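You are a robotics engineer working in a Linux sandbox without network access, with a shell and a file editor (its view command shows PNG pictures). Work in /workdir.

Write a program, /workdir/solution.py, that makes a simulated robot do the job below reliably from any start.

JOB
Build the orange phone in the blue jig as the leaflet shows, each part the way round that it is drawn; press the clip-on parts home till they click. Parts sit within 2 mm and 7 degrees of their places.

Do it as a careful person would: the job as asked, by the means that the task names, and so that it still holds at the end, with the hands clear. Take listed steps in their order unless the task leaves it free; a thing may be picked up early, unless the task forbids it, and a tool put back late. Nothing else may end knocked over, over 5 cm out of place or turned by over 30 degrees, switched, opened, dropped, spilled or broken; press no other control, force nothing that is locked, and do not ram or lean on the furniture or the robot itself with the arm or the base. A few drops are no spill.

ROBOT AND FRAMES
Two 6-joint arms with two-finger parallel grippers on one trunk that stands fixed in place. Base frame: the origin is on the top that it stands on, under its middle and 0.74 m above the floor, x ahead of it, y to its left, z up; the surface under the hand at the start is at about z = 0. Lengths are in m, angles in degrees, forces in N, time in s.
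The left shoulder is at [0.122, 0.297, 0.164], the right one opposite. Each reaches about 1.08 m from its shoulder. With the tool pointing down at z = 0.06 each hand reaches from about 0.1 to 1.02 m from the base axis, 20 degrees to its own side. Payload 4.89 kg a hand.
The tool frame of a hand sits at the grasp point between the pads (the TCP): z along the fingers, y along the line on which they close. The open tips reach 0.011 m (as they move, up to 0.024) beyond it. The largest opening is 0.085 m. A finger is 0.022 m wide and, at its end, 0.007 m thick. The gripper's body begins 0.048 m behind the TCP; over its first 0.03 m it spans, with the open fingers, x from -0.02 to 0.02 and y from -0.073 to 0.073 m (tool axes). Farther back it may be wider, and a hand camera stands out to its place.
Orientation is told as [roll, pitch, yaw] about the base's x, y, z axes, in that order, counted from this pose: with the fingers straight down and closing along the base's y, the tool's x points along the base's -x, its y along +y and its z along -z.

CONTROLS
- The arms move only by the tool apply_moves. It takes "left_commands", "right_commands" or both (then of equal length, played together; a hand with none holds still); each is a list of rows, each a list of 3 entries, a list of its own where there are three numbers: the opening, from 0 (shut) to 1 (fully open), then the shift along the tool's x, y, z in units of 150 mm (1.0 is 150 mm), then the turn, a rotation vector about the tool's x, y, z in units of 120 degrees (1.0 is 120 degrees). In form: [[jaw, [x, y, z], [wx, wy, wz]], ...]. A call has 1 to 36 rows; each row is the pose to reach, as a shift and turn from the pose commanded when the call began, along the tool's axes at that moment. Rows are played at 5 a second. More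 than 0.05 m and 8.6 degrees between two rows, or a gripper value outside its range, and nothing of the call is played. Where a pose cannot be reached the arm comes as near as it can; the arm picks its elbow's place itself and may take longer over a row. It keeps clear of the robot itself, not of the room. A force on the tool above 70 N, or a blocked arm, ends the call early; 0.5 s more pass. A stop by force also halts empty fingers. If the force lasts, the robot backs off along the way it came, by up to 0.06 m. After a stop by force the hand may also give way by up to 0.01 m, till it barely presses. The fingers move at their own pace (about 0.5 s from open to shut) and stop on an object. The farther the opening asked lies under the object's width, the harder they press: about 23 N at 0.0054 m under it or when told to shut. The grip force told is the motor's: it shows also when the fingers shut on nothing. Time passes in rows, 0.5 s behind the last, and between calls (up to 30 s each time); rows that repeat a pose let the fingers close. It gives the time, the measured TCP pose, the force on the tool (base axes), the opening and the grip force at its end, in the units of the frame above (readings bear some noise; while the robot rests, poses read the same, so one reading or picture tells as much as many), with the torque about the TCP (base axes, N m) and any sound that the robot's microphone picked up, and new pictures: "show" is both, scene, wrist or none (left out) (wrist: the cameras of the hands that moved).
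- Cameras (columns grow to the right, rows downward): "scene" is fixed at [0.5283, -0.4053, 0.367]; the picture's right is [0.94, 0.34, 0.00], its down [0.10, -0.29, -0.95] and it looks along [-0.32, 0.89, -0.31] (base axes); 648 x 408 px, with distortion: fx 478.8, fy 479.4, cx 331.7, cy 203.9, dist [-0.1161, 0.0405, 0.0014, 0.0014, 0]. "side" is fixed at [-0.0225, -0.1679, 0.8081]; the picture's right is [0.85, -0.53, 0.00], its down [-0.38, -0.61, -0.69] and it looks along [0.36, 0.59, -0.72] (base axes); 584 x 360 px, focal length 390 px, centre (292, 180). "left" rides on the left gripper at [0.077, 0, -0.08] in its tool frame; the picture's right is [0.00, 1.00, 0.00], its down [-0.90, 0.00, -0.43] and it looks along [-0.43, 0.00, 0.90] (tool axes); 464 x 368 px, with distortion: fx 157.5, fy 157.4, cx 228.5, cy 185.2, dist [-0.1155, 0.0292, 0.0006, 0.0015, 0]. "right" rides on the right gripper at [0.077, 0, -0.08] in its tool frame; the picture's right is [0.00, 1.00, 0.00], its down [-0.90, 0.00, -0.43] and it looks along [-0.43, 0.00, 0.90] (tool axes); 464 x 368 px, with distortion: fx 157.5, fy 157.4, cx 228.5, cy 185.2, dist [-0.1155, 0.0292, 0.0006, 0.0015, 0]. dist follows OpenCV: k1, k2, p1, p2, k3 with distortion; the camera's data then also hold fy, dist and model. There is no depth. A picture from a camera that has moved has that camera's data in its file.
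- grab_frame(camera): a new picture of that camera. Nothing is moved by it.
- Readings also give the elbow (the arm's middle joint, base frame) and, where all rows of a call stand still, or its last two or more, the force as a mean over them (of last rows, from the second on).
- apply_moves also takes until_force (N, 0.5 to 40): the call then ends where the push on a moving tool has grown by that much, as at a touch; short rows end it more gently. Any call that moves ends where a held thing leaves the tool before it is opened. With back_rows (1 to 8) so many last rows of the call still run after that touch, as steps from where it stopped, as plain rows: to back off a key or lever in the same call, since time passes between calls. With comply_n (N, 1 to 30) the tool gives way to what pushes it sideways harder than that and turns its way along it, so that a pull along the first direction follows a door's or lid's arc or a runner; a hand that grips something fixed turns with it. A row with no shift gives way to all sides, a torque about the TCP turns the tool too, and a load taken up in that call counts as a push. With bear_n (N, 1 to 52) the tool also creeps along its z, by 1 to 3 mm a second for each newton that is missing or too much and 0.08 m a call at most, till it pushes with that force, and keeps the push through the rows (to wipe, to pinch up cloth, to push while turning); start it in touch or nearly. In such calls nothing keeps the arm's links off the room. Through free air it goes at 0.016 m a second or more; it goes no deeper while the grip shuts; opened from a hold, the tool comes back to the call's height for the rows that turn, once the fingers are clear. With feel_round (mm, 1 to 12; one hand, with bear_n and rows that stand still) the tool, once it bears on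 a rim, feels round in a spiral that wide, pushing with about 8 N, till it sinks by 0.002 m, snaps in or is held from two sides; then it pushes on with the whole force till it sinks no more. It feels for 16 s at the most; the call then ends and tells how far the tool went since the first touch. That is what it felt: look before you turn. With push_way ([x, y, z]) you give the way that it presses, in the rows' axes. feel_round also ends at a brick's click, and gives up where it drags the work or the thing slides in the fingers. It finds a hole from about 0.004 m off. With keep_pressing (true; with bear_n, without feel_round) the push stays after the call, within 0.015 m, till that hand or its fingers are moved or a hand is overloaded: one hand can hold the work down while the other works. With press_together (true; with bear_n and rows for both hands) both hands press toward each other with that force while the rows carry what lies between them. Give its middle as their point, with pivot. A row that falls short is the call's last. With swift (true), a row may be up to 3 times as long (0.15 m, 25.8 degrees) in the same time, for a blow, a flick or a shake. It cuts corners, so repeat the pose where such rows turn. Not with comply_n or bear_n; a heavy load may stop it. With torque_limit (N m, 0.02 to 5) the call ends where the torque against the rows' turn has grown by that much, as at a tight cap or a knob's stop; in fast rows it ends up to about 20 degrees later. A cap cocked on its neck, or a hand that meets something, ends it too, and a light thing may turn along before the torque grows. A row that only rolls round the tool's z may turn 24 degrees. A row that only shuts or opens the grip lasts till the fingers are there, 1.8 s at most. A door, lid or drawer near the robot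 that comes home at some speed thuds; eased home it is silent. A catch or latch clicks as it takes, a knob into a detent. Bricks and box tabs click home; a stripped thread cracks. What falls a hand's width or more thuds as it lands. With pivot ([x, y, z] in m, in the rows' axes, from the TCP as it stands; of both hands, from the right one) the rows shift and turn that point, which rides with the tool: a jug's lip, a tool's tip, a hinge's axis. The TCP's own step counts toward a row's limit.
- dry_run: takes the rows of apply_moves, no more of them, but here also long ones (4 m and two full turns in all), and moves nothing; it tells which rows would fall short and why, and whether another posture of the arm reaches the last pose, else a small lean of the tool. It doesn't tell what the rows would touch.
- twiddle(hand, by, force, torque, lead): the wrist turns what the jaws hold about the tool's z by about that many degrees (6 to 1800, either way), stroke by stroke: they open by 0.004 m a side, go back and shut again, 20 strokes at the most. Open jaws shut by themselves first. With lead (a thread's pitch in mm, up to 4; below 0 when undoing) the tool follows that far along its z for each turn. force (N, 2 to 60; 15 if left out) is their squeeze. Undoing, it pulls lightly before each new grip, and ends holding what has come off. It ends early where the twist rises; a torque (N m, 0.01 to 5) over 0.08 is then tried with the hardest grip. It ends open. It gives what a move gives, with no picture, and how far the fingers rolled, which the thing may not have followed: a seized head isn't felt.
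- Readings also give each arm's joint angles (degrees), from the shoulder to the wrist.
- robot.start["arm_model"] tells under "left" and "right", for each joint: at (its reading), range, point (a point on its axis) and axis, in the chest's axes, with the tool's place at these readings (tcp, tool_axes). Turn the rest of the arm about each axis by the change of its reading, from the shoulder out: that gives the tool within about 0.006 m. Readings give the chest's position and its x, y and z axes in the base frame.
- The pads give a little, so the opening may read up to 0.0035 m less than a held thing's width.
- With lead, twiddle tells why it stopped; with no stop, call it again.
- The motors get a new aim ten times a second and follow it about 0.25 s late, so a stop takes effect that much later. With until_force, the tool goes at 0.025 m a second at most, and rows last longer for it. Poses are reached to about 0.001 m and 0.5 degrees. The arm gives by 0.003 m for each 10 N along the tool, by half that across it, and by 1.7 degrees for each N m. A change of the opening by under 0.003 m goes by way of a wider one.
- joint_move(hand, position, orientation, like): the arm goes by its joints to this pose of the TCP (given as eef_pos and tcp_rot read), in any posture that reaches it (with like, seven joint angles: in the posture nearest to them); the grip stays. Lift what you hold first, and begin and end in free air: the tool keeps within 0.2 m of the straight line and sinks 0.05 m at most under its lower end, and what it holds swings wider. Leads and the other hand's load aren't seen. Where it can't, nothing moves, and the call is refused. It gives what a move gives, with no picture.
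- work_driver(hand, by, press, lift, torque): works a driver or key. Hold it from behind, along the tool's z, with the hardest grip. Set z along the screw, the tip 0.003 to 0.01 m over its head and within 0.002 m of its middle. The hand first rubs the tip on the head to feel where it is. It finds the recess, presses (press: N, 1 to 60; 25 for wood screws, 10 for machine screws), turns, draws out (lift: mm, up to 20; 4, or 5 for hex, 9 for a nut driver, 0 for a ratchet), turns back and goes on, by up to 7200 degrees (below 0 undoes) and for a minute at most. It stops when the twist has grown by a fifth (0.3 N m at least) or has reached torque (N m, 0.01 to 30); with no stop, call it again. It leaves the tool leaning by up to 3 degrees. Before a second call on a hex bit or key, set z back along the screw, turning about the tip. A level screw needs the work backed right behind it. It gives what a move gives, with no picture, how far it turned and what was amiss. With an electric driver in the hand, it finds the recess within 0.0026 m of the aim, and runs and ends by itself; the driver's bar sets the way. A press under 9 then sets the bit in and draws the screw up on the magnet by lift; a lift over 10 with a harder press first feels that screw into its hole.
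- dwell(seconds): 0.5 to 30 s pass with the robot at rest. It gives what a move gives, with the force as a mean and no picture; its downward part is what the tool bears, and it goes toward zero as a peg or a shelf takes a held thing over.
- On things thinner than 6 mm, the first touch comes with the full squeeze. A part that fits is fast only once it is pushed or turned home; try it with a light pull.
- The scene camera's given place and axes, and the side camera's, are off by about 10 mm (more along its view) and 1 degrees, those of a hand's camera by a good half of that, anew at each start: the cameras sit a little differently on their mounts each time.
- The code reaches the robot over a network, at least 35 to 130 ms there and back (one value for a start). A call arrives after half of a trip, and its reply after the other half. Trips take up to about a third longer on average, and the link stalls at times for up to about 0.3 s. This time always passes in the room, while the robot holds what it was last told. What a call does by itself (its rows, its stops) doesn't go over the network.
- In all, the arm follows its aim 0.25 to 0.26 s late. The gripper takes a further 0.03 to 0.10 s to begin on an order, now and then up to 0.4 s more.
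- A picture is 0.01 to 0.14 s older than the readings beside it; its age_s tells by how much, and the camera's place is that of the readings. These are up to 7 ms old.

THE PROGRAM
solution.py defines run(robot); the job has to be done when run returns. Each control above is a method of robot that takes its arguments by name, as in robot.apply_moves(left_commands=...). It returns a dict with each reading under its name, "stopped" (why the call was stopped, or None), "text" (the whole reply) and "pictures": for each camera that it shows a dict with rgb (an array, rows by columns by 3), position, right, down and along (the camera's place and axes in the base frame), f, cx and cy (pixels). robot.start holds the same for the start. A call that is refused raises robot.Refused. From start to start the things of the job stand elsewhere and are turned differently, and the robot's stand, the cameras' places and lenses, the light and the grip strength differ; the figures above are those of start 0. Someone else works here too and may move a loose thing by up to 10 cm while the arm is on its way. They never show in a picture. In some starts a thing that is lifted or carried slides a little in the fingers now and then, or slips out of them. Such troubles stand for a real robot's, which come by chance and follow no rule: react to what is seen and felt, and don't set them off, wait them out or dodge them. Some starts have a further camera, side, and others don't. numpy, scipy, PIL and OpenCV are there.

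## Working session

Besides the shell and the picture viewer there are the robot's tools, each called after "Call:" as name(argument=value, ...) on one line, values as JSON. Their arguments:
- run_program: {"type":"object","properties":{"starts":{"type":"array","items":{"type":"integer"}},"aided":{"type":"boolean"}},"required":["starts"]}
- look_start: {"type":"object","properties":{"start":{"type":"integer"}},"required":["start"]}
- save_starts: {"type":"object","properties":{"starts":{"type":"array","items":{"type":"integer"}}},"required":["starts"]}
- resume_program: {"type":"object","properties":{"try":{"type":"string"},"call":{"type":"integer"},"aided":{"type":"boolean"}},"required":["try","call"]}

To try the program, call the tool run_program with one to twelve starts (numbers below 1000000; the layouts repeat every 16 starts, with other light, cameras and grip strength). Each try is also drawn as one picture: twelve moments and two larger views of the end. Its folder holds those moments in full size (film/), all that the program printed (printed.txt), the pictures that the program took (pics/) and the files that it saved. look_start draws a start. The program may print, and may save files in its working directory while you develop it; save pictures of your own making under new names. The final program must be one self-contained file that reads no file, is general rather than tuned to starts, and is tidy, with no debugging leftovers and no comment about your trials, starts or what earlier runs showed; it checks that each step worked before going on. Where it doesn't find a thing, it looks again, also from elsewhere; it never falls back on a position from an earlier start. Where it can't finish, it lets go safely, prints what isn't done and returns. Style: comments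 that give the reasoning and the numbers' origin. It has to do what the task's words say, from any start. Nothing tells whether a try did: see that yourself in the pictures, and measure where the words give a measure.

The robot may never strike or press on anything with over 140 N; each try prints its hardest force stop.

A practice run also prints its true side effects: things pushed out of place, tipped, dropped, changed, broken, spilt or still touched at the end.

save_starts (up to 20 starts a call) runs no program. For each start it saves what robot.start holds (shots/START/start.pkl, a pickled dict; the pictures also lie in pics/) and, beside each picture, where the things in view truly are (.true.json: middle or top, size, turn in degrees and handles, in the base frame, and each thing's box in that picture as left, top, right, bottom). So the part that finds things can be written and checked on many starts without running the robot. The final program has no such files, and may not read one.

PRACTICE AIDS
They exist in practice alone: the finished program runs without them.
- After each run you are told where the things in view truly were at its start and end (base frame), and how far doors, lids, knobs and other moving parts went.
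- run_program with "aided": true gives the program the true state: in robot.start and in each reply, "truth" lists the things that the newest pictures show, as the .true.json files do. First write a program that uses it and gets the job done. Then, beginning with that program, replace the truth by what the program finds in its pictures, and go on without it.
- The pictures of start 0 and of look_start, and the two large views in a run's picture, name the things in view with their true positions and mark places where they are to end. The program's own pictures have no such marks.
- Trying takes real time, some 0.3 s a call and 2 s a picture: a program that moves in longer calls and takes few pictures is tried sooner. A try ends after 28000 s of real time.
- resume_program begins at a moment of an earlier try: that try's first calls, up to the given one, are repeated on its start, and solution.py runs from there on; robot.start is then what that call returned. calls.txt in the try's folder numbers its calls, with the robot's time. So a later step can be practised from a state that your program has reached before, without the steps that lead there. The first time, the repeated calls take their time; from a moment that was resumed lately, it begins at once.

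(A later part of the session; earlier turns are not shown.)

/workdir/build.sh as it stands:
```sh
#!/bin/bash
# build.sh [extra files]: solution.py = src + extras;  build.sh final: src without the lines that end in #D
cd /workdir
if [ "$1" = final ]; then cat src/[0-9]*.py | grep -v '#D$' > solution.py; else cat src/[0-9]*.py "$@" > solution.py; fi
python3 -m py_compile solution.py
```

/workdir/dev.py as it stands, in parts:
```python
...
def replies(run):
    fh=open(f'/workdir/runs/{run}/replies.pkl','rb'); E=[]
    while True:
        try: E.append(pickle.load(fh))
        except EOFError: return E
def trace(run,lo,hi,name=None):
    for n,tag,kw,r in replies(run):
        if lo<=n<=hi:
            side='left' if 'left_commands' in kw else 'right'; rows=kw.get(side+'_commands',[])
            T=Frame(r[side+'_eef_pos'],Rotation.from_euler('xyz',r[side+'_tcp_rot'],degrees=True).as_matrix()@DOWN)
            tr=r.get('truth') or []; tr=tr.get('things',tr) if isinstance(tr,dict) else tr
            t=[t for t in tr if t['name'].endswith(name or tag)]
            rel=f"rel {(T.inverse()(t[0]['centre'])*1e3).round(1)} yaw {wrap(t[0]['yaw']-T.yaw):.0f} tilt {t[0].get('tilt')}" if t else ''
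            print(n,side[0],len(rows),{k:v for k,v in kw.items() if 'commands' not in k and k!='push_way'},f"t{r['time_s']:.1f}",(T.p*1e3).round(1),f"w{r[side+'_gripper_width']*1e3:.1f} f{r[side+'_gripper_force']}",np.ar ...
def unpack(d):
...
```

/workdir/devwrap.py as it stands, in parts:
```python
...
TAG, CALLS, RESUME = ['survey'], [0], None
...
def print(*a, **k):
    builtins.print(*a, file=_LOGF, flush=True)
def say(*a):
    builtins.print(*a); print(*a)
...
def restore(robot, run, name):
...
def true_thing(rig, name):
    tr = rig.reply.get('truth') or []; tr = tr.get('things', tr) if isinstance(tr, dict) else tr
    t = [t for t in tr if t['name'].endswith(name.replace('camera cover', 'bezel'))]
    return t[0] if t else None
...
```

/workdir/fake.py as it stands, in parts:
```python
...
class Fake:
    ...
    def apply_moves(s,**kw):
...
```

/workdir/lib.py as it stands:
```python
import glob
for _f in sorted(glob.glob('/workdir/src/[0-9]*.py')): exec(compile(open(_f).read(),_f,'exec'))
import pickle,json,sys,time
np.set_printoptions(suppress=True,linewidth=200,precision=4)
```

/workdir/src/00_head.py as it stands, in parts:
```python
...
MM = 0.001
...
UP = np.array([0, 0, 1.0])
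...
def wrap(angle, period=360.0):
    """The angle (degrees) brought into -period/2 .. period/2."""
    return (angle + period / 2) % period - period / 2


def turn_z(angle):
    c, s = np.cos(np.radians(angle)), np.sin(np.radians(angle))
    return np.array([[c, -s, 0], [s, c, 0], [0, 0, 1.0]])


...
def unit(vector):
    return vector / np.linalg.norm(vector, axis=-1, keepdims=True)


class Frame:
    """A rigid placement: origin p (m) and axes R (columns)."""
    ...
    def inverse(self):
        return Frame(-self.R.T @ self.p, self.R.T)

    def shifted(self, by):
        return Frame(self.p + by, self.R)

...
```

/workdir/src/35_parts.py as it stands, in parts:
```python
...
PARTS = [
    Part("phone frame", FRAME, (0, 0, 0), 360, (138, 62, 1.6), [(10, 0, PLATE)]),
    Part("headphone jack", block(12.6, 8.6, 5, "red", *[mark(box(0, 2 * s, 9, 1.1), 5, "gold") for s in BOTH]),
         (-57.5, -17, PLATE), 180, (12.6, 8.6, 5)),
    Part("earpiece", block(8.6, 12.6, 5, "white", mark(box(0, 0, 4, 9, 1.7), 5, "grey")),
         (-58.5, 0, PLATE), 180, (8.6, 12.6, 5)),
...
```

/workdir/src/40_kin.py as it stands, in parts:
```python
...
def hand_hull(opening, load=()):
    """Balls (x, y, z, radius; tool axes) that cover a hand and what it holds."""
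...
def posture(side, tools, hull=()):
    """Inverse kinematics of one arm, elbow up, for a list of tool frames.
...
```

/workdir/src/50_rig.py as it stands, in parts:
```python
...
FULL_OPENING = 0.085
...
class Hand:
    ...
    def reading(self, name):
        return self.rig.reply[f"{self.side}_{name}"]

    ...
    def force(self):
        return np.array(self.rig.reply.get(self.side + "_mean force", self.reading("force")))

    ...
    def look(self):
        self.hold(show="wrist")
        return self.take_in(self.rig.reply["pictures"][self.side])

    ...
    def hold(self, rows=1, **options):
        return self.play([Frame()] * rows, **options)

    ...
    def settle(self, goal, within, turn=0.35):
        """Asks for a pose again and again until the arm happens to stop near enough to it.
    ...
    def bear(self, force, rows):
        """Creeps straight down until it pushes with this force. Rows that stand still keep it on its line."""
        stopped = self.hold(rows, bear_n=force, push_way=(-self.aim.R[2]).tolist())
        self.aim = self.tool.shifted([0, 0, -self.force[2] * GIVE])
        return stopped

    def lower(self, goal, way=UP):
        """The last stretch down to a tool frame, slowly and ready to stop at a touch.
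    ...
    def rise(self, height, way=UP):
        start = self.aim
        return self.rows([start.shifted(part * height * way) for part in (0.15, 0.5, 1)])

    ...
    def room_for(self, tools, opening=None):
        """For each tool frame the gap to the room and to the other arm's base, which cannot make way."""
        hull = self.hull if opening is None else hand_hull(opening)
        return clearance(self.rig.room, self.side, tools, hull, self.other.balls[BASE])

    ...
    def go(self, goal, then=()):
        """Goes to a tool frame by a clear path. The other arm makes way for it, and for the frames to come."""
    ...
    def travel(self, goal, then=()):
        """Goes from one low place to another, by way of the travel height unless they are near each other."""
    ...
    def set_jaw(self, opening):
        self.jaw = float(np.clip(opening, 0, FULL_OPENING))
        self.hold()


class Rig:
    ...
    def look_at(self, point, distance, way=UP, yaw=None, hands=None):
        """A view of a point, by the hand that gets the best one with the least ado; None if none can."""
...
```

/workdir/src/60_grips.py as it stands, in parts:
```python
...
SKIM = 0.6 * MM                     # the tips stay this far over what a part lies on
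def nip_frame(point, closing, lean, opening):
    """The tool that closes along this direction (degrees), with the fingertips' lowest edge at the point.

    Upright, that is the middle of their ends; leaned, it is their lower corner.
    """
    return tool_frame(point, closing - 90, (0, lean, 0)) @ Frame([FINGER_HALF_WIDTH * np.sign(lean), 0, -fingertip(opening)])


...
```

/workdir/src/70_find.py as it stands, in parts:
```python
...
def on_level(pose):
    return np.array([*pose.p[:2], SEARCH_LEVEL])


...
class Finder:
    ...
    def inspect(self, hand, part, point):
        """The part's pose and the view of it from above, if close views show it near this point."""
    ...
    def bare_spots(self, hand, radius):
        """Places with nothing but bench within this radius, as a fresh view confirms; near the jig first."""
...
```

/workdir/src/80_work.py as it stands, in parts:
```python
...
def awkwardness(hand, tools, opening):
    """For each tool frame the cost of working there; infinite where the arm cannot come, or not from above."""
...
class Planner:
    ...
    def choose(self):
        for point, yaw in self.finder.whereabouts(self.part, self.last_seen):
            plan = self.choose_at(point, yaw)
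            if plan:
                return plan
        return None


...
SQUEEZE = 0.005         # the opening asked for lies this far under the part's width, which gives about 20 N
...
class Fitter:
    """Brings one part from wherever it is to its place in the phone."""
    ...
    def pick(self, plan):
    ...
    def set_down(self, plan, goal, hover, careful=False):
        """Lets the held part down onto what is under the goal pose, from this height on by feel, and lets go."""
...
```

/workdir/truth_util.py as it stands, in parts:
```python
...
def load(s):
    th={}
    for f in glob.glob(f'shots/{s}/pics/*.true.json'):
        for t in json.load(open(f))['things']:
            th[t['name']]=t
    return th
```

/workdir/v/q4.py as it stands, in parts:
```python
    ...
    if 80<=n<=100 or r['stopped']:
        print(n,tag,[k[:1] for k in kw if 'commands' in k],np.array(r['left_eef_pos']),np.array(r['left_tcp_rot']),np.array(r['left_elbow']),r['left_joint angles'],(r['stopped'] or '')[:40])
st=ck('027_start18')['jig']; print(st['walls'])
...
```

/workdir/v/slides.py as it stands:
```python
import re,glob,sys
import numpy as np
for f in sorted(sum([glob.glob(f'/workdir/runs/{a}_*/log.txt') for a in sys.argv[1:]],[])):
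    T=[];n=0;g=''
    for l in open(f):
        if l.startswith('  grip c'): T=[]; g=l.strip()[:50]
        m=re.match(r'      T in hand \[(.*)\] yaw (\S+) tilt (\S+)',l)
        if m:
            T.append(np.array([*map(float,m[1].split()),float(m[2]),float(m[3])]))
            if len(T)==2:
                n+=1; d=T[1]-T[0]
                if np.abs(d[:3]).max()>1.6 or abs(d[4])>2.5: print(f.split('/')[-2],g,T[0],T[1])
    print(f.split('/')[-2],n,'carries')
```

```bash
cd /workdir && sed -n 1,75p runs/031_start51/log.txt | cut -c1-150 | grep -v "^  press\|^  lift"; grep -B6 -A14 "copper shield: the fingers" runs/031_start53/log.txt | cut -c1-150;  grep -B6 -A14 "fingerprint reader: the fingers" runs/031_start60/log.txt | cut -c1-150
```

```text
  jig 0.65 ends [1.97 0.  ]
  left touch -0.65 [-0.15  0.53  2.74]
  left mount [ 1.3   3.78 -4.54] [-0.19 -0.16  0.19] [328.98 -64.56  -0.65] -90.05 [0.64 0.66 0.54 0.68 0.56 0.66]
  right touch -0.64 [-0.62 -0.39  2.9 ]
  right mount [ 1.39  7.79 -4.13] [-0.06 -0.06 -0.57] [330.27 -65.72  -0.64] -89.98 [0.63 0.68 0.56 0.74 0.68 0.73]
== jig: call 81 t 172 cpu 32
  right seen [247.3 307.2  12.2] -100.5 tilt 0.0 agreed 0.82
  hover [-0.04  0.22  0.  ] expl 0.80
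  grip c90 l0 d 6.0 short 0.0 cost -4.2 ferry False right: w -0.1 f 14.7 [-0.02  0.08  0.28]
  in hand [-0.07  0.    0.  ] expl 0.76 w -0.1 f 14.6
      T in hand [-0.9 -0.7  5.7] yaw -1 tilt 1
  in hand [-0.1 -0.  -0. ] expl 0.60 w -0.1 f 14.7
      T in hand [-0.3  0.   5.3] yaw 0 tilt 1
  down [ 0.19 -0.38 -0.14] [-0.47 -0.38  1.65] []
  placed [0. 0.] 0.0 expl 0.60; phone [0.1  0.01] -0.05 []
      T placed [0. 0. 0.] yaw 0 tilt 0
== phone frame: call 114 t 258 cpu 40
phone frame: in place
  left seen [ 263.7 -422.6   12.2] 111.9 tilt 0.0 agreed 0.79
  hover [-0.34  0.21  0.  ] expl 0.77
  grip c90 l0 d 3.6 short 0.6 cost -3.0 ferry False left: w -8.4 f 20.1 [-0.42 -0.02  3.98]
  headphone jack: the fingers stand 0.2 mm apart instead of 8.6
   >> 136 stopped in row 3 (left hand): the held thing left the tool; the commanded pose is now the measured one
  left seen [ 264.  -422.5   12.2] 105.5 tilt 0.0 agreed 0.83
  hover [-0.1  -0.24  0.  ] expl 0.78
  grip c180 l0 d 3.6 short 0.6 cost -2.7 ferry False left: w 0.4 f 16.2 [-0.28  0.09 -0.28]
  in hand [0.   0.04 0.  ] expl 0.56 w 0.4 f 16.0
      T in hand [0.6 1.  4. ] yaw 1 tilt 0
  in hand [0.   0.12 0.  ] expl 0.25 w 0.4 f 15.9
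      T in hand [0.9 1.2 4. ] yaw 0 tilt 0
  down [-0.23  0.15  0.59] [0.05 0.3  1.27] []
  placed [-0.13  0.02] 1.1 expl 0.64; phone [-0.06  0.16] -0.01 []
      T placed [ 0.5 -0.  -1.3] yaw 0 tilt 0
== headphone jack: call 171 t 344 cpu 43
headphone jack: in place
  right seen [ 322.6 -400.7   12.2] 111.3 tilt 0.0 agreed 0.85
  hover [-0.04 -1.07  0.  ] expl 0.49
  grip c180 l0 d 3.6 short 0.6 cost -3.7 ferry False right: w -8.6 f 20.1 [-0.59  0.61  5.78]
  earpiece: the fingers stand 0.0 mm apart instead of 8.6
   >> 184 stopped in row 3 (right hand): the held thing left the tool; the commanded pose is now the measured one
  right seen [ 323.4 -401.4   12.2] 105.7 tilt 0.0 agreed 0.87
  hover [0.26 0.44 0.  ] expl 0.49
  grip c0 l0 d 3.6 short 0.6 cost -1.6 ferry False right: w 0.1 f 17.0 [-0.06  0.1   0.34]
  in hand [ 0.    0.58 -0.  ] expl 0.45 w 0.1 f 17.2
      T in hand [-0.7  0.   3.8] yaw 0 tilt 1
  in hand [0.   1.45 0.  ] expl 0.16 w 0.1 f 17.2
      T in hand [ 0.1 -0.1  3.1] yaw -0 tilt 1
  down [-0.21  0.08  0.61] [ 0.01 -0.2   1.02] []
  placed [-0.04  0.12] 0.5 expl 0.71; phone [-0.31  0.11] -0.02 []
      T placed [-0.5  0.  -1.3] yaw 0 tilt 0
== earpiece: call 229 t 438 cpu 46
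earpiece: in place
  right seen [ 437.9 -354.3   12.2] 20.7 tilt 0.0 agreed 0.74
  hover [0.   0.39 0.  ] expl 0.70
  grip c0 l0 d 3.6 short 0.9 cost -3.5 ferry False right: w 0.3 f 19.5 [ 0.08 -0.15  0.06]
  in hand [-0.    0.17  0.  ] expl 0.74 w 0.3 f 19.3
      T in hand [-0.6 -0.4  3.6] yaw 1 tilt 0
  in hand [0.   0.69 0.  ] expl 0.32 w 0.3 f 19.7
      T in hand [-0.5 -0.4  3.5] yaw 0 tilt 0
  down [-0.47  0.19  1.16] [-0.01  0.09  1.22] []
  placed [1.76 1.63] 0.1 expl 0.29; phone [-0.31  0.21] 0.00 []
      T placed [ 0.5 -0.  -1.3] yaw 0 tilt 0
== selfie camera: call 269 t 509 cpu 48
selfie camera: in place
  right seen [ 356.9 -320.1   12.2] 0.0 tilt 0.0 agreed 0.68
  hover [-0.3  -0.32  0.  ] expl 0.44
  grip c0 l0 d 3.4 short 0.9 cost -3.3 ferry False right: w 0.1 f 17.2 [ 0.44 -0.06 -0.07]
  press 9N: -0.27 ['snap']
== card reader: call 561 t 856 cpu 60
card reader: in place, clicked home
  right seen [ 310.1 -135.8   12.6] 84.9 tilt 0.0 agreed 0.66
  hover [-0.11  1.24  0.  ] expl 0.46
  grip c0 l0 d 3.3 short 2.3 cost -2.0 ferry False right: w -9.2 f 0.3 [-0.51 -0.69  2.83]
  copper shield: the fingers stand 0.6 mm apart instead of 9.8
   >> 574 stopped in row 2 (right hand): the held thing left the tool; the commanded pose is now the measured one
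  right seen [ 309.6 -138.7   12.6] 82.7 tilt 0.0 agreed 0.63
  hover [-1.02 -0.93  0.  ] expl 0.33
  grip c180 l0 d 3.3 short 2.3 cost 0.7 ferry False right: w 0.3 f 24.0 [-0.13  0.14 -0.29]
  lift [-0.28  0.18 -0.26]
  in hand [ 0.   -0.24  0.  ] expl 0.61 w 0.3 f 23.3
      T in hand [ 0.2 -1.   3. ] yaw 0 tilt 2
  in hand [ 0.   -0.25 -0.  ] expl 0.22 w 0.3 f 23.7
      T in hand [-0.3 -1.8  3.5] yaw -0 tilt 2
  down [-0.51 -0.19  0.93] [ 0.19 -0.08  1.14] []
  placed [-0.07 -0.26] 0.4 expl 0.87; phone [-0.01 -0.18] 0.03 []
      T placed [-1.  -0.  -0.2] yaw 0 tilt 0
  press 5N: 0.28 ['snap']
  press 9N: 0.08 ['snap']
  press 9N: -0.21 ['snap']
== small bracket: call 780 t 1238 cpu 72
small bracket: in place, clicked home
  right seen [ 387.6 -384.3   12.6] 0.0 tilt 0.0 agreed 0.48
  hover [-0.22 -0.13  0.  ] expl 0.69
  grip c90 l0 d 3.3 short 1.7 cost -2.7 ferry False right: w -5.2 f 1.4 [-0.12 -0.24  5.29]
  fingerprint reader: the fingers stand 6.5 mm apart instead of 11.7
  right seen [ 385.4 -384.    12.6] 0.0 tilt 0.0 agreed 0.52
  hover [ 0.01 -0.16  0.  ] expl 0.57
  grip c180 l0 d 3.3 short 1.7 cost -2.6 ferry False right: w 0.2 f 15.2 [0.11 0.04 0.1 ]
  lift [ 0.02 -0.25 -0.12]
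  in hand [0.   0.12 0.  ] expl 0.67 w 0.2 f 14.8
      T in hand [0.7 0.4 2.2] yaw -0 tilt 1
  in hand [-0.    0.06 -0.  ] expl 0.46 w 0.2 f 15.0
      T in hand [ 0.4 -0.   2.5] yaw 0 tilt 1
  down [ 0.01 -0.06  1.48] [-0.13 -0.22  1.33] []
  placed [0.02 0.07] 0.0 expl 0.93; phone [-0.16 -0.06] 0.00 []
      T placed [-0.4  0.  -1.1] yaw -4 tilt 0
  press 4N: 0.20 []
== fingerprint reader: call 822 t 1301 cpu 76
fingerprint reader: in place
```

```bash
cd /workdir && ls *.py
grep -ln "depth" *.py | head; sed -n 1,60p e_grip.py | cut -c1-200; python3 v/slides.py 031 2>&1 | tail -30
```

```text
ba0.py
base.py
dev.py
devwrap.py
e_dry.py
e_grip.py
e_main.py
e_mech.py
e_survey.py
exp.py
fake.py
geo.py
leaf.py
leaf2.py
lib.py
models0.py
ortho0.py
shapefit.py
solution.py
truth_util.py
e_grip.py
solution.py

def depth_now(hand, name):
    """mean rel z over a few heights, against the truth's 1 mm steps"""
    zs = []
    for k in range(4):
        hand.rows([hand.aim.shifted((0.0003 if k < 2 else -0.0003) * UP)], **({'show': 'wrist'} if k == 0 else {}))
        t = true_thing(hand.rig, name)
        zs.append(hand.tool.inverse()(t['centre']) * 1e3)
    return f"{np.mean(zs, 0).round(1)} tilt {t['tilt']} w {hand.opening * 1e3:.1f} f {hand.reading('gripper_force')}"
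def run(robot):
    global SQUEEZE
    b = restore(robot, '023_start9', 'loudspeaker'); relief = Relief(b.built)
    BY = {p.name: p for p in PARTS}
    for name, depth, squeeze, speed in (('main board', 7, 6, 0.2), ('port board', 7, 6, 0.2), ('main board', 7, 4.2, 0.2), ('port board', 7, 3, 0.08), ('main board', 7, 3, 0.08)):
        part = BY[name]; TAG[0] = name; SQUEEZE = squeeze * MM; b.last_seen = None
        try:
            options = [Grip(part, relief, c, 0, 0, depth * MM) for c in (0, 90, 180, 270) if part.sides[c // 90 % 2] < 0.07]
            hand, pose, grip = b.choose(part, options)
            b.confirm = lambda *a: None
            held = b.pick(hand, part, pose, grip)
            home = hand.aim
            print(name, depth, squeeze, speed, 'lifted', depth_now(hand, name))
            hand.hold(36); hand.hold(36); print('   rested', depth_now(hand, name))
            over = (hand.phone @ part.place @ held.inverse()).shifted(0.045 * UP)
            for k in range(3):
                hand.go(over, speed=speed); print('   over', depth_now(hand, name))
                hand.go(home, speed=speed); print('   home', depth_now(hand, name))
            hand.go(home.shifted(-0.017 * UP)); hand.bear(2, 15); hand.set_jaw(grip.width + 0.006); hand.rise(0.03)
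        except Exception as e:
            print('  !!', name, repr(e)); b.back_off()
031_start48 grip c0 l-12 d 3.6 short 2.2 cost -1.7 ferry False [1.  0.1 3.6 0.  0. ] [ 0.8 -1.7  4.2  1.   1. ]
031_start48 13 carries
031_start49 16 carries
031_start50 11 carries
031_start51 grip c270 l-12 d 4.7 short 0.0 cost -3.4 ferry Fal [-0.   1.2  4.6  0.  11. ] [0.2 0.9 4.7 1.  1. ]
031_start51 14 carries
031_start52 16 carries
031_start53 16 carries
031_start55 16 carries
031_start57 16 carries
031_start58 16 carries
031_start60 16 carries
031_start62 9 carries
031_start63 grip c90 l0 d 6.0 short 0.0 cost -4.5 ferry False  [-0.2 -0.6  3.9  0.   0. ] [-0.7 -0.5  1.3  0.   1. ]
031_start63 14 carries
```

```bash
cd /workdir && grep "^== " runs/031_start49/log.txt | head -22; grep "seen" runs/031_start49/log.txt | head -30 | cut -c1-80; cat v/ed.py; python3 - <<'EOF'
import pickle
E=[]
fh=open('/workdir/runs/031_start49/replies.pkl','rb')
for i in range(12): e=pickle.load(fh)
tr=e[3].get('truth'); print(type(tr), str(tr)[:600])
EOF
```

```text
== jig: call 78 t 152 cpu 36
== phone frame: call 121 t 243 cpu 51
== headphone jack: call 163 t 301 cpu 53
== earpiece: call 192 t 344 cpu 54
== selfie camera: call 228 t 392 cpu 57
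== vibration motor: call 262 t 437 cpu 59
== loudspeaker: call 293 t 479 cpu 61
== main board: call 321 t 520 cpu 63
== port board: call 362 t 570 cpu 64
== wide camera: call 393 t 612 cpu 66
== main camera: call 425 t 665 cpu 68
== square shield: call 456 t 709 cpu 70
== card reader: call 498 t 759 cpu 72
== copper shield: call 530 t 802 cpu 74
== battery: call 578 t 877 cpu 81
== link strip: call 628 t 941 cpu 83
== large bracket: call 681 t 1026 cpu 89
== small bracket: call 724 t 1094 cpu 91
== fingerprint reader: call 773 t 1149 cpu 93
== back cover: call 812 t 1210 cpu 99
== camera cover: call 848 t 1257 cpu 101
  right seen [266.4 403.3  12.6] -88.5 tilt 0.0 agreed 0.76
  right seen [ 256.2 -255.9   12.6] 107.1 tilt 0.0 agreed 0.83
  right seen [ 315.  -236.4   12.6] 107.5 tilt 0.0 agreed 0.87
  right seen [ 432.9 -197.8   12.6] 18.0 tilt 0.0 agreed 0.59
  right seen [ 354.6 -158.3   12.6] 0.0 tilt 0.0 agreed 0.69
  right seen [ 236.9 -196.8   12.6] 22.1 tilt 0.0 agreed 0.91
  right seen [269.2 276.3  12.6] -87.4 tilt 0.0 agreed 0.82
  right seen [365.3 233.5  12.6] -93.0 tilt 0.0 agreed 0.79
  right seen [394.  -79.8  12.6] 20.5 tilt 0.0 agreed 0.82
  right seen [ 217.2 -138.1   12.6] 16.6 tilt 0.0 agreed 0.85
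  right seen [ 276.1 -118.6   12.6] 15.6 tilt 0.0 agreed 0.82
  right seen [248.1 169.5  -0.2] 82.7 tilt 0.0 agreed 0.89
  right seen [ 413.4 -138.9   12.6] 105.0 tilt 0.0 agreed 0.70
  left seen [360.5 444.7  12.1] -84.8 tilt 0.0 agreed 0.89
  left seen [459.3 261.9  11.1] 93.8 tilt 0.0 agreed 0.54
  left seen [425.2 557.1  -0.7] 105.1 tilt 0.0 agreed 0.84
  large bracket: it does not show where it was seen
  left seen None None
  left seen [503.3 565.9  -0.7] 109.2 tilt 0.0 agreed 0.82
  left seen [449.6  14.6  -1.6] -1.5 tilt 6.1 agreed 0.81
  left seen [ 373.6 -215.5   12.1] 0.0 tilt 0.0 agreed 0.56
  left seen [475.5 445.5   4.5] 90.5 tilt 5.3 agreed 0.76
  left seen [ 295.5 -176.    12.1] 107.6 tilt 0.0 agreed 0.78
def sub(path, old, new):
    path='/workdir/src/'+path if '/' not in path else path
    s=open(path).read(); assert s.count(old)==1,(path,old[:80],s.count(old)); open(path,'w').write(s.replace(old,new))
<class 'list'> [{'name': 'phone frame', 'centre': [0.267, 0.404, 0.017], 'size': [0.138, 0.062, 0.008], 'yaw': -88.0, 'tilt': 0, 'foot_top_z': [0.013, 0.021]}, {'name': 'earpiece', 'centre': [0.315, -0.236, 0.016], 'size': [0.009, 0.013, 0.005], 'yaw': -73.0, 'tilt': 0, 'foot_top_z': [0.013, 0.018]}, {'name': 'selfie camera', 'centre': [0.433, -0.197, 0.016], 'size': [0.01, 0.01, 0.005], 'yaw': -73.0, 'tilt': 0, 'foot_top_z': [0.013, 0.018]}, {'name': 'headphone jack', 'centre': [0.256, -0.255, 0.016], 'size': [0.013, 0.009, 0.005], 'yaw': -73.0, 'tilt': 0, 'foot_top_z': [0.013, 0.018]}, {'name': 'loudspeake
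```

```bash
cd /workdir && cat > e_thin.py <<'EOF'

BY = {p.name: p for p in PARTS}
def true_pose(hand, name):
    t = true_thing(hand.rig, name); return t
def rel(hand, name):
    t = true_thing(hand.rig, name)
    return f"rel {(hand.tool.inverse()(t['centre']) * 1e3).round(1)} foot {t['foot_top_z'][0]} tilt {t['tilt']} yaw {t['yaw']}" if t else 'no truth'
def to_bench(finder, part, carries=0):
    f = Fitter(finder, part, []); TAG[0] = part.name
    plan = f.planner.choose(); f.planner.failed.append(plan); f.pick(plan); hand = plan.hand
    home = hand.tool.shifted((0.08 - hand.tool.p[2]) * UP)
    over = hand.phone @ part.place @ plan.grip.tool; over = over.shifted((0.08 - over.p[2]) * UP)
    for k in range(carries):
        hand.go(home if k % 2 else over); hand.look(); say('  carry', k, rel(hand, part.name), hand.opening)
    spot = next(finder.bare_spots(hand, part.shape.reach + 0.03))
    goals = [Frame(spot, turn_z(t)) for t in range(0, 360, 45)]
    costs = [sum(awkwardness(hand, [g @ f.held.inverse(), g @ Frame(R=turn_z(90)) @ f.held.inverse()], 0.08)) for g in goals]
    goal = goals[int(np.argmin(costs))]
    f.set_down(plan, goal, 0.008)
    return hand, goal
def flat_try(finder, hand, part, pose, centre, width, closings, steps, press=3, floor=0.0, play=4):
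    seen = finder.inspect(hand, part, on_level(pose))
    if not seen: say('   not seen'); return pose
    pose = seen[0]; width *= MM
    tools = [pose @ nip_frame([centre[0] * MM, centre[1] * MM, floor * MM], c, 0, width + 2 * play * MM) for c in closings]
    tool = tools[int(np.argmin(awkwardness(hand, tools, width + 0.008) + [abs(wrap(t.yaw - hand.tool.yaw)) / 900 for t in tools]))]
    hand.jaw = width + 2 * play * MM
    hand.travel(tool.shifted(0.018 * UP)); hand.look()
    hand.settle(hand.lower(tool.shifted(0.003 * UP)), (0.8, 0.5, 1.0))
    hand.bear(2, 10)
    if press > 2: hand.bear(press, 6)
    z0 = hand.tool.p[2]; out = [f"touch {(z0 - tool.p[2]) / MM:.1f} F {hand.force[2]:.0f}"]
    for s in steps:
        hand.set_jaw(width + s * MM)
        out.append(f"[{s}: w {(hand.opening - width) / MM:.1f} f {hand.reading('gripper_force')} dz {(hand.tool.p[2] - z0) / MM:.1f} F {hand.force[2]:.0f}]")
    hand.rise(0.015); hand.hold(3)
    say(f"{part.name} {centre} w{width / MM:.1f} press {press}:", *out, f"-> w {(hand.opening - width) / MM:.1f}", rel(hand, part.name))
    hand.bear(2, 26); hand.set_jaw(width + 0.006); hand.rise(0.03)
    return pose
def guarded(f, *a, **k):
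    try: return f(*a, **k)
    except Trouble as t:
        say('  !!', t); a[1].set_jaw(a[1].opening + 0.004); a[1].rise(0.03); return a[3]
def run(robot):
    finder, built = restore(robot, '031_start49', 'jig')
    try:
        part = BY['link strip']; hand, pose = to_bench(finder, part, 12)
        for steps, press in (((-5,), 2), ((1.5, -1.5, -5), 2), ((-5,), 12), ((1.5, -1.5, -5), 12)):
            pose = guarded(flat_try, finder, hand, part, pose, (31.75, 10.6), 9, (90, 270), steps, press)
        for steps, press in (((1.5, -1.5, -5), 2),):
            pose = guarded(flat_try, finder, hand, part, pose, (0, 0), 69.5, (0, 180), steps, press, play=3)
        part = BY['port board']; hand, pose = to_bench(finder, part)
        for steps, press in (((1.5, -1.5, -5), 2), ((1.5, -1.5, -5), 12), ((-5,), 12)):
            pose = guarded(flat_try, finder, hand, part, pose, (0, 0), 19.8, (0, 180), steps, press)
        pose = guarded(flat_try, finder, hand, part, pose, (6.3, 3.1), 8.6, (90, 270), (1.5, -1.5, -5), 2, floor=1.2, play=2.5)
        part = BY['main board']; hand, pose = to_bench(finder, part)
        for steps, press in (((1.5, -1.5, -5), 2), ((1.5, -1.5, -5), 12)):
            pose = guarded(flat_try, finder, hand, part, pose, (0, 0), 52.8, (90, 270), steps, press)
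        part = BY['phone frame']; hand, pose = to_bench(finder, part)
        for steps, press in (((1.5, -1.5, -5), 2), ((-5,), 12)):
            pose = guarded(flat_try, finder, hand, part, pose, (0, 0), 62, (90, 270), steps, press)
    except Exception: say(traceback.format_exc()[-900:])
EOF
./build.sh devwrap.py e_thin.py && echo ok
```

```text
ok
```

Call:
resume_program(try="031_start49", call=78, aided=true)

```text
start 49: the program ran to its end; ended at 591 s after 274 calls; force stops 0; side effects: pb frame is still touched; picture: runs/032_start49/film.png
truly, at the start (base frame, m): phone frame middle [0.267, 0.404, 0.017], turned -88.0 degrees; earpiece middle [0.315, -0.236, 0.016], turned -73.0 degrees; selfie camera middle [0.433, -0.197, 0.016], turned -73.0 degrees; headphone jack middle [0.256, -0.255, 0.016], turned -73.0 degrees; loudspeaker middle [0.237, -0.196, 0.016], turned -68.0 degrees; vibration motor middle [0.355, -0.158, 0.015], turned -71.0 degrees; green main board middle [0.269, 0.277, 0.015], turned -87.0 degrees; blue port board middle [0.365, 0.234, 0.015], turned -93.0 degrees; teal battery middle [0.361, 0.444, 0.016], turned -85.0 degrees; fingerprint reader middle [0.374, -0.217, 0.015], turned -74.0 degrees; main camera middle [0.218, -0.138, 0.016], turned -73.0 degrees; wide camera middle [0.394, -0.079, 0.016], turned -70.0 degrees; square shield middle [0.276, -0.118, 0.015], turned -75.0 degrees; copper shield middle [0.414, -0.138, 0.015], turned -75.0 degrees; card reader middle [0.248, 0.17, 0.002], turned 82.0 degrees; orange link strip middle [0.46, 0.261, 0.013], turned -86.0 degrees
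truly, at the end (base frame, m): phone frame middle [0.267, 0.404, 0.043], turned -88.0 degrees; earpiece middle [0.315, -0.236, 0.016], turned -73.0 degrees; selfie camera middle [0.433, -0.197, 0.016], turned -73.0 degrees; headphone jack middle [0.256, -0.255, 0.016], turned -73.0 degrees; loudspeaker middle [0.237, -0.196, 0.016], turned -68.0 degrees; vibration motor middle [0.355, -0.158, 0.015], turned -71.0 degrees; green main board middle [0.205, 0.018, 0.002], turned 1.0 degrees; blue port board middle [0.428, 0.069, 0.002], turned 42.0 degrees; teal battery middle [0.361, 0.444, 0.016], turned -85.0 degrees; fingerprint reader middle [0.374, -0.217, 0.015], turned -74.0 degrees; main camera middle [0.218, -0.138, 0.016], turned -73.0 degrees; wide camera middle [0.394, -0.079, 0.016], turned -70.0 degrees; square shield middle [0.276, -0.118, 0.015], turned -75.0 degrees; copper shield middle [0.414, -0.138, 0.015], turned -75.0 degrees; card reader middle [0.248, 0.17, 0.002], turned 82.0 degrees; orange link strip middle [0.195, 0.105, 0.001], turned 3.0 degrees
 rel [ 0.  -0.8  9.6] foot 0.068 tilt 2 yaw -90.0 0.0694
  carry 3 rel [-0.5 -0.6  9.6] foot 0.068 tilt 2 yaw -86.0 0.0694
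  carry 4 rel [-0.6 -1.1  9.6] foot 0.069 tilt 2 yaw -89.0 0.0694
  carry 5 rel [-0.3 -1.4  9.3] foot 0.068 tilt 1 yaw -86.0 0.0694
  carry 6 rel [ 0.2 -1.   9.5] foot 0.068 tilt 1 yaw -89.0 0.0694
  carry 7 rel [-0.1 -1.4 10.2] foot 0.067 tilt 2 yaw -86.0 0.0694
  carry 8 rel [ 0.2 -1.   9.8] foot 0.068 tilt 1 yaw -90.0 0.0694
  carry 9 rel [-0.1 -0.7  9.6] foot 0.069 tilt 1 yaw -86.0 0.0694
  carry 10 rel [-0.5 -1.1 10.3] foot 0.067 tilt 2 yaw -89.0 0.0694
  carry 11 rel [-0.5 -1.  10.2] foot 0.069 tilt 2 yaw -86.0 0.0694
link strip (31.75, 10.6) w9.0 press 2: touch -0.2 F 1 [-5: w 0.1 f 28.9 dz 0.3 F 2] -> w 0.1 rel [ 31.9 -11.8  22.1] foot 0.014 tilt 0 yaw 2.0
link strip (31.75, 10.6) w9.0 press 2: touch -0.3 F 1 [1.5: w 1.1 f 0.1 dz 0.1 F 4] [-1.5: w -0.2 f 15.6 dz 0.1 F 4] [-5: w -0.2 f 27.1 dz 0.2 F 4] -> w -0.2 rel [ 31.7 -11.6  21.9] foot 0.014 tilt 0 yaw 2.0
   not seen
   not seen
   not seen
port board (0, 0) w19.8 press 2: touch -0.3 F 1 [1.5: w 0.8 f 0.0 dz 0.4 F 2] [-1.5: w -1.3 f 2.2 dz 1.2 F 4] [-5: w -5.5 f 0.1 dz 3.6 F 8] -> w -5.5 rel [ 0.6  9.4 40.9] foot 0.0 tilt 0 yaw 44.0
port board (0, 0) w19.8 press 12: touch -0.1 F 11 [1.5: w 0.0 f 0.2 dz 0.5 F 15] [-1.5: w -0.5 f 0.0 dz 2.0 F 16] [-5: w -6.7 f 0.1 dz 3.1 F 7] -> w -5.4 rel [ 1.8  4.6 36. ] foot 0.0 tilt 0 yaw 42.0
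port board (0, 0) w19.8 press 12: touch -0.3 F 12 [-5: w -2.9 f 9.9 dz 1.2 F 15] -> w -5.4 rel [ 1.7  4.8 27.9] foot 0.0 tilt 0 yaw 43.0
port board (6.3, 3.1) w8.6 press 2: touch 0.1 F 1 [1.5: w 2.0 f 0.1 dz 0.1 F 1] [-1.5: w 0.1 f 4.9 dz 0.2 F 1] [-5: w 0.1 f 21.8 dz 0.1 F 2] -> w 0.1 rel [ 7.6 -4.  21.8] foot 0.014 tilt 1 yaw 42.0
main board (0, 0) w52.8 press 2: touch -0.4 F 1 [1.5: w 2.4 f 0.9 dz 1.5 F 6] [-1.5: w -1.2 f 2.0 dz 2.3 F 8] [-5: w -4.1 f 4.9 dz 3.3 F 12] -> w -5.3 rel [ 0.6  1.7 22.7] foot 0.0 tilt 0 yaw 1.0
main board (0, 0) w52.8 press 12: touch -0.3 F 11 [1.5: w 1.5 f 3.4 dz 1.4 F 15] [-1.5: w -0.1 f 6.0 dz 1.6 F 17] [-5: w -3.3 f 8.8 dz 3.5 F 21] -> w -4.7 rel [ 0.   1.4 24.8] foot 0.0 tilt 0 yaw 1.0
Traceback (most recent call last):
  File "solution.py", line 2059, in run
    part = BY['phone frame']; hand, pose = to_bench(finder, part)
                                           ~~~~~~~~^^^^^^^^^^^^^^
  File "solution.py", line 2015, in to_bench
    spot = next(finder.bare_spots(hand, part.shape.reach + 0.03))
StopIteration
```

```bash
cd /workdir && grep -n "link strip\|seen" runs/032_start49/log.txt | head -20 | cut -c1-150; python3 - <<'EOF'
import re
s=open('/workdir/e_thin.py').read()
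head=s[:s.index('def run(robot)')]
head=head.replace("part.shape.reach + 0.03))","min(part.shape.reach + 0.03, 0.08) if part.long else 0.07))")
open('/workdir/e_roll.py','w').write(head+'''
def flip(hand, part, spot, l1, l2, speed, s=0.0):
    hand.rig.look_at(spot + [0, 0, 0.005], 0.15, hands=[hand]); t = true_thing(hand.rig, part.name)
    if not t: say('  no truth'); return spot
    c, (foot, top) = np.array(t['centre']), t['foot_top_z']; c[2] = hand.bench
    if 20 < t['tilt'] < 160: say('  on its side'); return None
    best = []
    for closing in range(0, 360, 90 if part.symmetry else 30):
        w = part.sides[closing // 90 % 2]
        a = Frame(c, turn_z(t['yaw'])) @ nip_frame(turn_z(closing + 90) @ [s * MM * np.sign(l1), 0, SKIM], closing, l1, w)
        b = Frame(c, turn_z(t['yaw'])) @ nip_frame([0, 0, 0.003], closing, l2, w)
        gap = min(hand.room_for([a, b, a.shifted(0.06 * UP), b.shifted(0.06 * UP)], w + 0.008))
        low = min((posture(hand.side, [x], hand_hull(w))[0][0, 17:45] @ [0, 0, 1, -1]).min() for x in (a, b))
        best.append((min(gap, 0.03) + min(low, 0.03) + 0.3 * w * -1, gap, low, w, a, b))
    _, gap, low, w, a, b = max(best, key=lambda x: x[0])
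    if gap < 0.005 or low < 0.02: say('  no room', gap, low); return None
    hand.jaw = w + 0.008
    hand.travel(a.shifted(0.018 * UP)); hand.settle(hand.lower(a), (0.8, 0.6, 0.3)); hand.set_jaw(w - SQUEEZE)
    got = hand.opening - w
    hand.load = [[0, 0, 0.02, 0.005]]
    hand.rise(0.03); hand.travel(b.shifted(0.02 * UP)); hand.load = []
    hand.rows([b.shifted(0.01 * UP), b, b])
    held = hand.opening - w
    way = unit((hand.tool.R[:, 2] * [-1, -1, 0])) * (1 if l2 > 0 else 1)
    start = hand.aim; step = speed / 5 * way
    back = start.inverse()
    rows = [[j / FULL_OPENING, np.round((back @ start.shifted(k * step)).p / 0.15, 7).tolist(), [0, 0, 0]] for k, j in ((0.5, hand.jaw), (1.5, w + 0.012), (2.5, w + 0.012), (3, w + 0.012))]
    hand.rig.reply = hand.rig.robot.apply_moves(**{hand.side + '_commands': rows}); hand.jaw = w + 0.012; hand.aim = hand.tool
    hand.rise(0.04); t2 = true_thing(hand.rig, part.name)
    went = np.array(t2['centre']) - c
    say(f"{part.name} {l1}->{l2} v {speed} w {w / MM:.1f} got {got / MM:.1f} {held / MM:.1f}: tilt {t['tilt']} -> {t2['tilt']} went {went @ way / MM:.0f} of {3 * speed / 5 / MM:.0f}, aside {np.cross(way, went)[2] / MM:.0f}; gap {gap:.3f} low {low:.3f}")
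    return np.array([*t2['centre'][:2], 0])
def run(robot):
    finder, built = restore(robot, '031_start49', 'jig')
    try:
        part = BY['phone frame']; hand, pose = to_bench(finder, part)
        for args in (((0, 0), 62, (90, 270), (-5,), 2, 0), ((-3, 0), 54.9, (90, 270), (-5,), 2, 3.3), ((-3, 0), 54.9, (90, 270), (1.5, -1.5, -5), 8, 3.3)):
            pose = guarded(flat_try, finder, hand, part, pose, *args)
        part = BY['main board']; hand, pose = to_bench(finder, part)
        for args in (((-1.4, 8), 34.85, (0, 180), (-5,), 2, 1.2, 2), ((-1.4, 8), 34.85, (0, 180), (1.5, -1.5, -5), 8, 1.2, 2), ((-10.5, 27), 16.7, (0, 180), (-5,), 2, 1.2, 2), ((-10.5, 27), 16.7, (0, 180), (1.5, -1.5, -5), 8, 1.2, 2)):
            pose = guarded(flat_try, finder, hand, part, pose, *args)
    except Exception: say(traceback.format_exc()[-900:])
''')
s=open('/workdir/e_roll.py').read()
open('/workdir/e_thin.py','w').write(s)
open('/workdir/e_roll.py','w').write(s[:s.index('def run(robot)')]+'''
def run(robot):
    finder, built = restore(robot, '031_start49', 'jig')
    for name in ('headphone jack', 'vibration motor', 'square shield', 'main camera'):
        try:
            part = BY[name]; hand, pose = to_bench(finder, part); spot = pose.p
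            for l1, l2, v in ((-40, 48, 0.15), (48, -40, 0.15), (-40, 48, 0.1), (48, -40, 0.1)):
                if spot is not None: spot = flip(hand, part, spot, l1, l2, v)
        except Exception: say(traceback.format_exc()[-300:]); hand.set_jaw(hand.opening + 0.004); hand.rise(0.03)
''')
EOF
./build.sh devwrap.py e_thin.py && echo ok
```

```text
1:  left seen [459.5 262.   11.1] 93.7 tilt 0.0 agreed 0.57
20:  left seen [199.3  84.9  -0.7] 1.6 tilt 0.0 agreed 0.78
21:link strip (31.75, 10.6) w9.0 press 2: touch -0.2 F 1 [-5: w 0.1 f 28.9 dz 0.3 F 2] -> w 0.1 rel [ 31.9 -11.8  22.1] foot 0.014 tilt 0 yaw 2.0
22:  left seen [199.6  84.5  -0.7] 2.2 tilt 0.0 agreed 0.88
23:link strip (31.75, 10.6) w9.0 press 2: touch -0.3 F 1 [1.5: w 1.1 f 0.1 dz 0.1 F 4] [-1.5: w -0.2 f 15.6 dz 0.1 F 4] [-5: w -0.2 f 27.1 dz 0.2 F 4]
24:  left seen None None
25:   not seen
26:  left seen None None
27:   not seen
28:  left seen None None
29:   not seen
30:  left seen [365.4 234.9  12.1] -92.1 tilt 0.0 agreed 0.87
37:  left seen [439.6  83.6  -0.7] 44.3 tilt 0.0 agreed 0.90
40:  left seen [432.8  76.6  -0.7] 43.5 tilt 0.0 agreed 0.89
43:  left seen [430.5  71.9  -0.7] 42.5 tilt 0.0 agreed 0.91
46:  left seen [427.1  69.6  -0.7] 42.7 tilt 0.0 agreed 0.93
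48:  left seen [269.1 277.9  12.1] -87.5 tilt 0.0 agreed 0.82
55:  left seen [204.7  20.7  -0.7] 0.4 tilt 0.0 agreed 0.83
58:  left seen [204.5  19.3  -0.7] 0.5 tilt 0.0 agreed 0.82
61:  right seen [266.4 403.3  12.6] -88.5 tilt 0.0 agreed 0.72
ok
```

Call:
resume_program(try="031_start49", call=78, aided=true)

```text
start 49: the program ran to its end; ended at 196 s after 19 calls; force stops 0; side effects: pb frame is still touched; picture: runs/033_start49/film.png
truly, at the start (base frame, m): phone frame middle [0.267, 0.404, 0.017], turned -88.0 degrees; earpiece middle [0.315, -0.236, 0.016], turned -73.0 degrees; selfie camera middle [0.433, -0.197, 0.016], turned -73.0 degrees; headphone jack middle [0.256, -0.255, 0.016], turned -73.0 degrees; loudspeaker middle [0.237, -0.196, 0.016], turned -68.0 degrees; vibration motor middle [0.355, -0.158, 0.015], turned -71.0 degrees; green main board middle [0.269, 0.277, 0.015], turned -87.0 degrees; blue port board middle [0.365, 0.234, 0.015], turned -93.0 degrees; teal battery middle [0.361, 0.444, 0.016], turned -85.0 degrees; fingerprint reader middle [0.374, -0.217, 0.015], turned -74.0 degrees; main camera middle [0.218, -0.138, 0.016], turned -73.0 degrees; wide camera middle [0.394, -0.079, 0.016], turned -70.0 degrees; square shield middle [0.276, -0.118, 0.015], turned -75.0 degrees; copper shield middle [0.414, -0.138, 0.015], turned -75.0 degrees; card reader middle [0.248, 0.17, 0.002], turned 82.0 degrees; orange link strip middle [0.46, 0.261, 0.013], turned -86.0 degrees
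truly, at the end (base frame, m): phone frame middle [0.188, -0.059, 0.122], turned -88.0 degrees; earpiece middle [0.315, -0.236, 0.016], turned -73.0 degrees; selfie camera middle [0.433, -0.197, 0.016], turned -73.0 degrees; headphone jack middle [0.256, -0.255, 0.016], turned -73.0 degrees; loudspeaker middle [0.237, -0.196, 0.016], turned -68.0 degrees; vibration motor middle [0.355, -0.158, 0.015], turned -71.0 degrees; green main board middle [0.269, 0.277, 0.015], turned -87.0 degrees; blue port board middle [0.365, 0.234, 0.015], turned -93.0 degrees; teal battery middle [0.361, 0.444, 0.016], turned -85.0 degrees; fingerprint reader middle [0.374, -0.217, 0.015], turned -74.0 degrees; main camera middle [0.218, -0.138, 0.016], turned -73.0 degrees; wide camera middle [0.394, -0.079, 0.016], turned -70.0 degrees; square shield middle [0.276, -0.118, 0.015], turned -75.0 degrees; copper shield middle [0.414, -0.138, 0.015], turned -75.0 degrees; card reader middle [0.248, 0.17, 0.002], turned 82.0 degrees; orange link strip middle [0.46, 0.261, 0.013], turned -86.0 degrees
Traceback (most recent call last):
  File "solution.py", line 2079, in run
    part = BY['phone frame']; hand, pose = to_bench(finder, part)
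                                           ~~~~~~~~^^^^^^^^^^^^^^
  File "solution.py", line 2015, in to_bench
    spot = next(finder.bare_spots(hand, min(part.shape.reach + 0.03, 0.08) if part.long else 0.07))
StopIteration
```

```bash
cd /workdir && python3 - <<'EOF'
from dev import *
E=replies('032_start49')
for n,tag,kw,r in E:
    t=[t for t in r.get('truth') or [] if 'strip' in t['name']]
    if 150<n<200 and tag=='link strip' and t: print(n,{k:v for k,v in kw.items() if 'commands' not in k and k!='push_way'},np.round(np.array(r['left_eef_pos'])*1e3),round(r['left_gripper_width']*1e3,1),t[0]['centre'],t[0]['yaw'])
EOF
sed -i 's/    spot = next(finder.bare_spots(hand, min.*/    spot = np.array([0.2, 0.06, hand.bench] if part is PARTS[0] else [0.43, 0.08, hand.bench])/; s/for t in range(0, 360, 45)\]/for t in (90, 270)]/' e_thin.py && ./build.sh devwrap.py e_thin.py
```

```text
151 {'bear_n': 2} [232.  95.  24.] 17.5 [0.2, 0.083, 0.001] 2.0
152 {} [232.  95.  24.] 10.1 [0.2, 0.083, 0.001] 2.0
153 {} [232.  95.  24.] 8.8 [0.2, 0.083, 0.001] 2.0
154 {} [232.  95.  24.] 8.8 [0.2, 0.083, 0.001] 2.0
155 {} [231.  95.  39.] 8.8 [0.2, 0.083, 0.016] 2.0
156 {} [231.  95.  39.] 8.8 [0.2, 0.083, 0.016] 2.0
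157 {'bear_n': 2} [231.  95.  25.] 8.8 [0.2, 0.083, 0.001] 2.0
158 {} [231.  95.  24.] 14.4 [0.195, 0.105, 0.001] 3.0
159 {} [231.  94.  54.] 14.4 [0.195, 0.105, 0.001] 3.0
160 {} [279.  84.  89.] 14.4 [0.195, 0.105, 0.001] 3.0
161 {'show': 'wrist'} [278.  84.  88.] 14.4 [0.195, 0.105, 0.001] 3.0
162 {} [274. 160.  66.] 14.4 [0.195, 0.105, 0.001] 3.0
163 {'show': 'wrist'} [274. 160.  66.] 14.4 [0.195, 0.105, 0.001] 3.0
164 {} [278.  85.  89.] 14.4 [0.195, 0.105, 0.001] 3.0
165 {'show': 'wrist'} [278.  85.  89.] 14.4 [0.195, 0.105, 0.001] 3.0
166 {} [280.   9.  68.] 14.4 [0.195, 0.105, 0.001] 3.0
167 {'show': 'wrist'} [280.  10.  68.] 14.4 [0.195, 0.105, 0.001] 3.0
168 {} [276.  85.  88.] 14.4 [0.195, 0.105, 0.001] 3.0
169 {'show': 'wrist'} [276.  85.  88.] 14.4 [0.195, 0.105, 0.001] 3.0
170 {} [274. 161.  68.] 14.4 [0.195, 0.105, 0.001] 3.0
171 {'show': 'wrist'} [274. 161.  68.] 14.4 [0.195, 0.105, 0.001] 3.0
```

Call:
resume_program(try="031_start49", call=78, aided=true)

```text
start 49: the program ran to its end; ended at 442 s after 175 calls; force stops 0; side effects: none; picture: runs/034_start49/film.png
truly, at the start (base frame, m): phone frame middle [0.267, 0.404, 0.017], turned -88.0 degrees; earpiece middle [0.315, -0.236, 0.016], turned -73.0 degrees; selfie camera middle [0.433, -0.197, 0.016], turned -73.0 degrees; headphone jack middle [0.256, -0.255, 0.016], turned -73.0 degrees; loudspeaker middle [0.237, -0.196, 0.016], turned -68.0 degrees; vibration motor middle [0.355, -0.158, 0.015], turned -71.0 degrees; green main board middle [0.269, 0.277, 0.015], turned -87.0 degrees; blue port board middle [0.365, 0.234, 0.015], turned -93.0 degrees; teal battery middle [0.361, 0.444, 0.016], turned -85.0 degrees; fingerprint reader middle [0.374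, -0.217, 0.015], turned -74.0 degrees; main camera middle [0.218, -0.138, 0.016], turned -73.0 degrees; wide camera middle [0.394, -0.079, 0.016], turned -70.0 degrees; square shield middle [0.276, -0.118, 0.015], turned -75.0 degrees; copper shield middle [0.414, -0.138, 0.015], turned -75.0 degrees; card reader middle [0.248, 0.17, 0.002], turned 82.0 degrees; orange link strip middle [0.46, 0.261, 0.013], turned -86.0 degrees
truly, at the end (base frame, m): phone frame middle [0.194, 0.06, 0.004], turned 90.0 degrees; earpiece middle [0.315, -0.236, 0.016], turned -73.0 degrees; selfie camera middle [0.433, -0.197, 0.016], turned -73.0 degrees; headphone jack middle [0.256, -0.255, 0.016], turned -73.0 degrees; loudspeaker middle [0.237, -0.196, 0.016], turned -68.0 degrees; vibration motor middle [0.355, -0.158, 0.015], turned -71.0 degrees; green main board middle [0.432, 0.088, 0.002], turned 87.0 degrees; blue port board middle [0.365, 0.234, 0.015], turned -93.0 degrees; teal battery middle [0.361, 0.444, 0.016], turned -85.0 degrees; fingerprint reader middle [0.374, -0.217, 0.015], turned -74.0 degrees; main camera middle [0.218, -0.138, 0.016], turned -73.0 degrees; wide camera middle [0.394, -0.079, 0.016], turned -70.0 degrees; square shield middle [0.276, -0.118, 0.015], turned -75.0 degrees; copper shield middle [0.414, -0.138, 0.015], turned -75.0 degrees; card reader middle [0.248, 0.17, 0.002], turned 82.0 degrees; orange link strip middle [0.46, 0.261, 0.013], turned -86.0 degrees
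phone frame (0, 0) w62.0 press 2: touch -0.1 F 1 [-5: w -2.4 f 10.3 dz 3.7 F 11] -> w -3.7 rel [-0.3  1.3 16.8] foot 0.008 tilt 3 yaw 90.0
phone frame (-3, 0) w54.9 press 2: touch -3.3 F 0 [-5: w 3.4 f 38.5 dz 3.5 F 10] -> w 3.4 rel [-4.1  1.9 16.7] foot 0.011 tilt 3 yaw 90.0
phone frame (-3, 0) w54.9 press 8: touch -3.8 F 8 [1.5: w 3.7 f 10.0 dz 2.5 F 13] [-1.5: w 3.1 f 18.5 dz 3.9 F 16] [-5: w 3.5 f 37.8 dz 4.0 F 19] -> w 3.5 rel [-2.4  1.3 16.4] foot 0.007 tilt 3 yaw 90.0
main board (-1.4, 8) w34.9 press 2: touch -0.5 F 1 [-5: w -4.6 f 0.8 dz 2.9 F 7] -> w -5.0 rel [ 8.1 -3.3 35.7] foot 0.0 tilt 0 yaw 89.0
main board (-1.4, 8) w34.9 press 8: touch -0.9 F 7 [1.5: w 2.3 f 1.1 dz 0.2 F 8] [-1.5: w -0.1 f 7.7 dz 0.7 F 10] [-5: w -0.4 f 21.2 dz 0.9 F 10] -> w -5.0 rel [ 8.6 -4.7 27.8] foot 0.0 tilt 0 yaw 88.0
main board (-10.5, 27) w16.7 press 2: touch 0.0 F 1 [-5: w -5.0 f 0.9 dz 2.0 F 6] -> w -5.2 rel [ 27.2 -10.5  38.2] foot 0.0 tilt 0 yaw 87.0
main board (-10.5, 27) w16.7 press 8: touch -0.0 F 7 [1.5: w 1.8 f 0.5 dz -0.2 F 8] [-1.5: w 0.0 f 3.5 dz 0.2 F 8] [-5: w 0.0 f 14.1 dz 0.2 F 9] -> w 0.0 rel [ 26.8 -10.6  23.9] foot 0.011 tilt 0 yaw 87.0
```

```bash
cd /workdir
sed -i 's/    spot = next(finder.bare_spots(hand, min.*/    spot = np.array([0.44, 0.07, hand.bench]) + SPOT.pop(0)/' e_roll.py && sed -i '2i SPOT = [np.array([0, 0, 0.0]), np.array([-0.06, 0.0, 0]), np.array([-0.12, -0.02, 0]), np.array([-0.03, 0.06, 0])]' e_roll.py && ./build.sh devwrap.py e_roll.py; grep -h "mount" runs/031_start49/log.txt
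```

```text
  left mount [ 1.27 -3.06  4.31] [-0.06  0.27  0.32] [329.71  85.96  -0.66] -89.94 [0.61 0.66 0.5  0.66 0.57 0.66]
  right mount [ 4.71  0.19 -3.06] [0.13 0.22 0.6 ] [329.74  84.56  -0.25] -90.04 [0.61 0.69 0.52 0.69 0.63 0.71]
```

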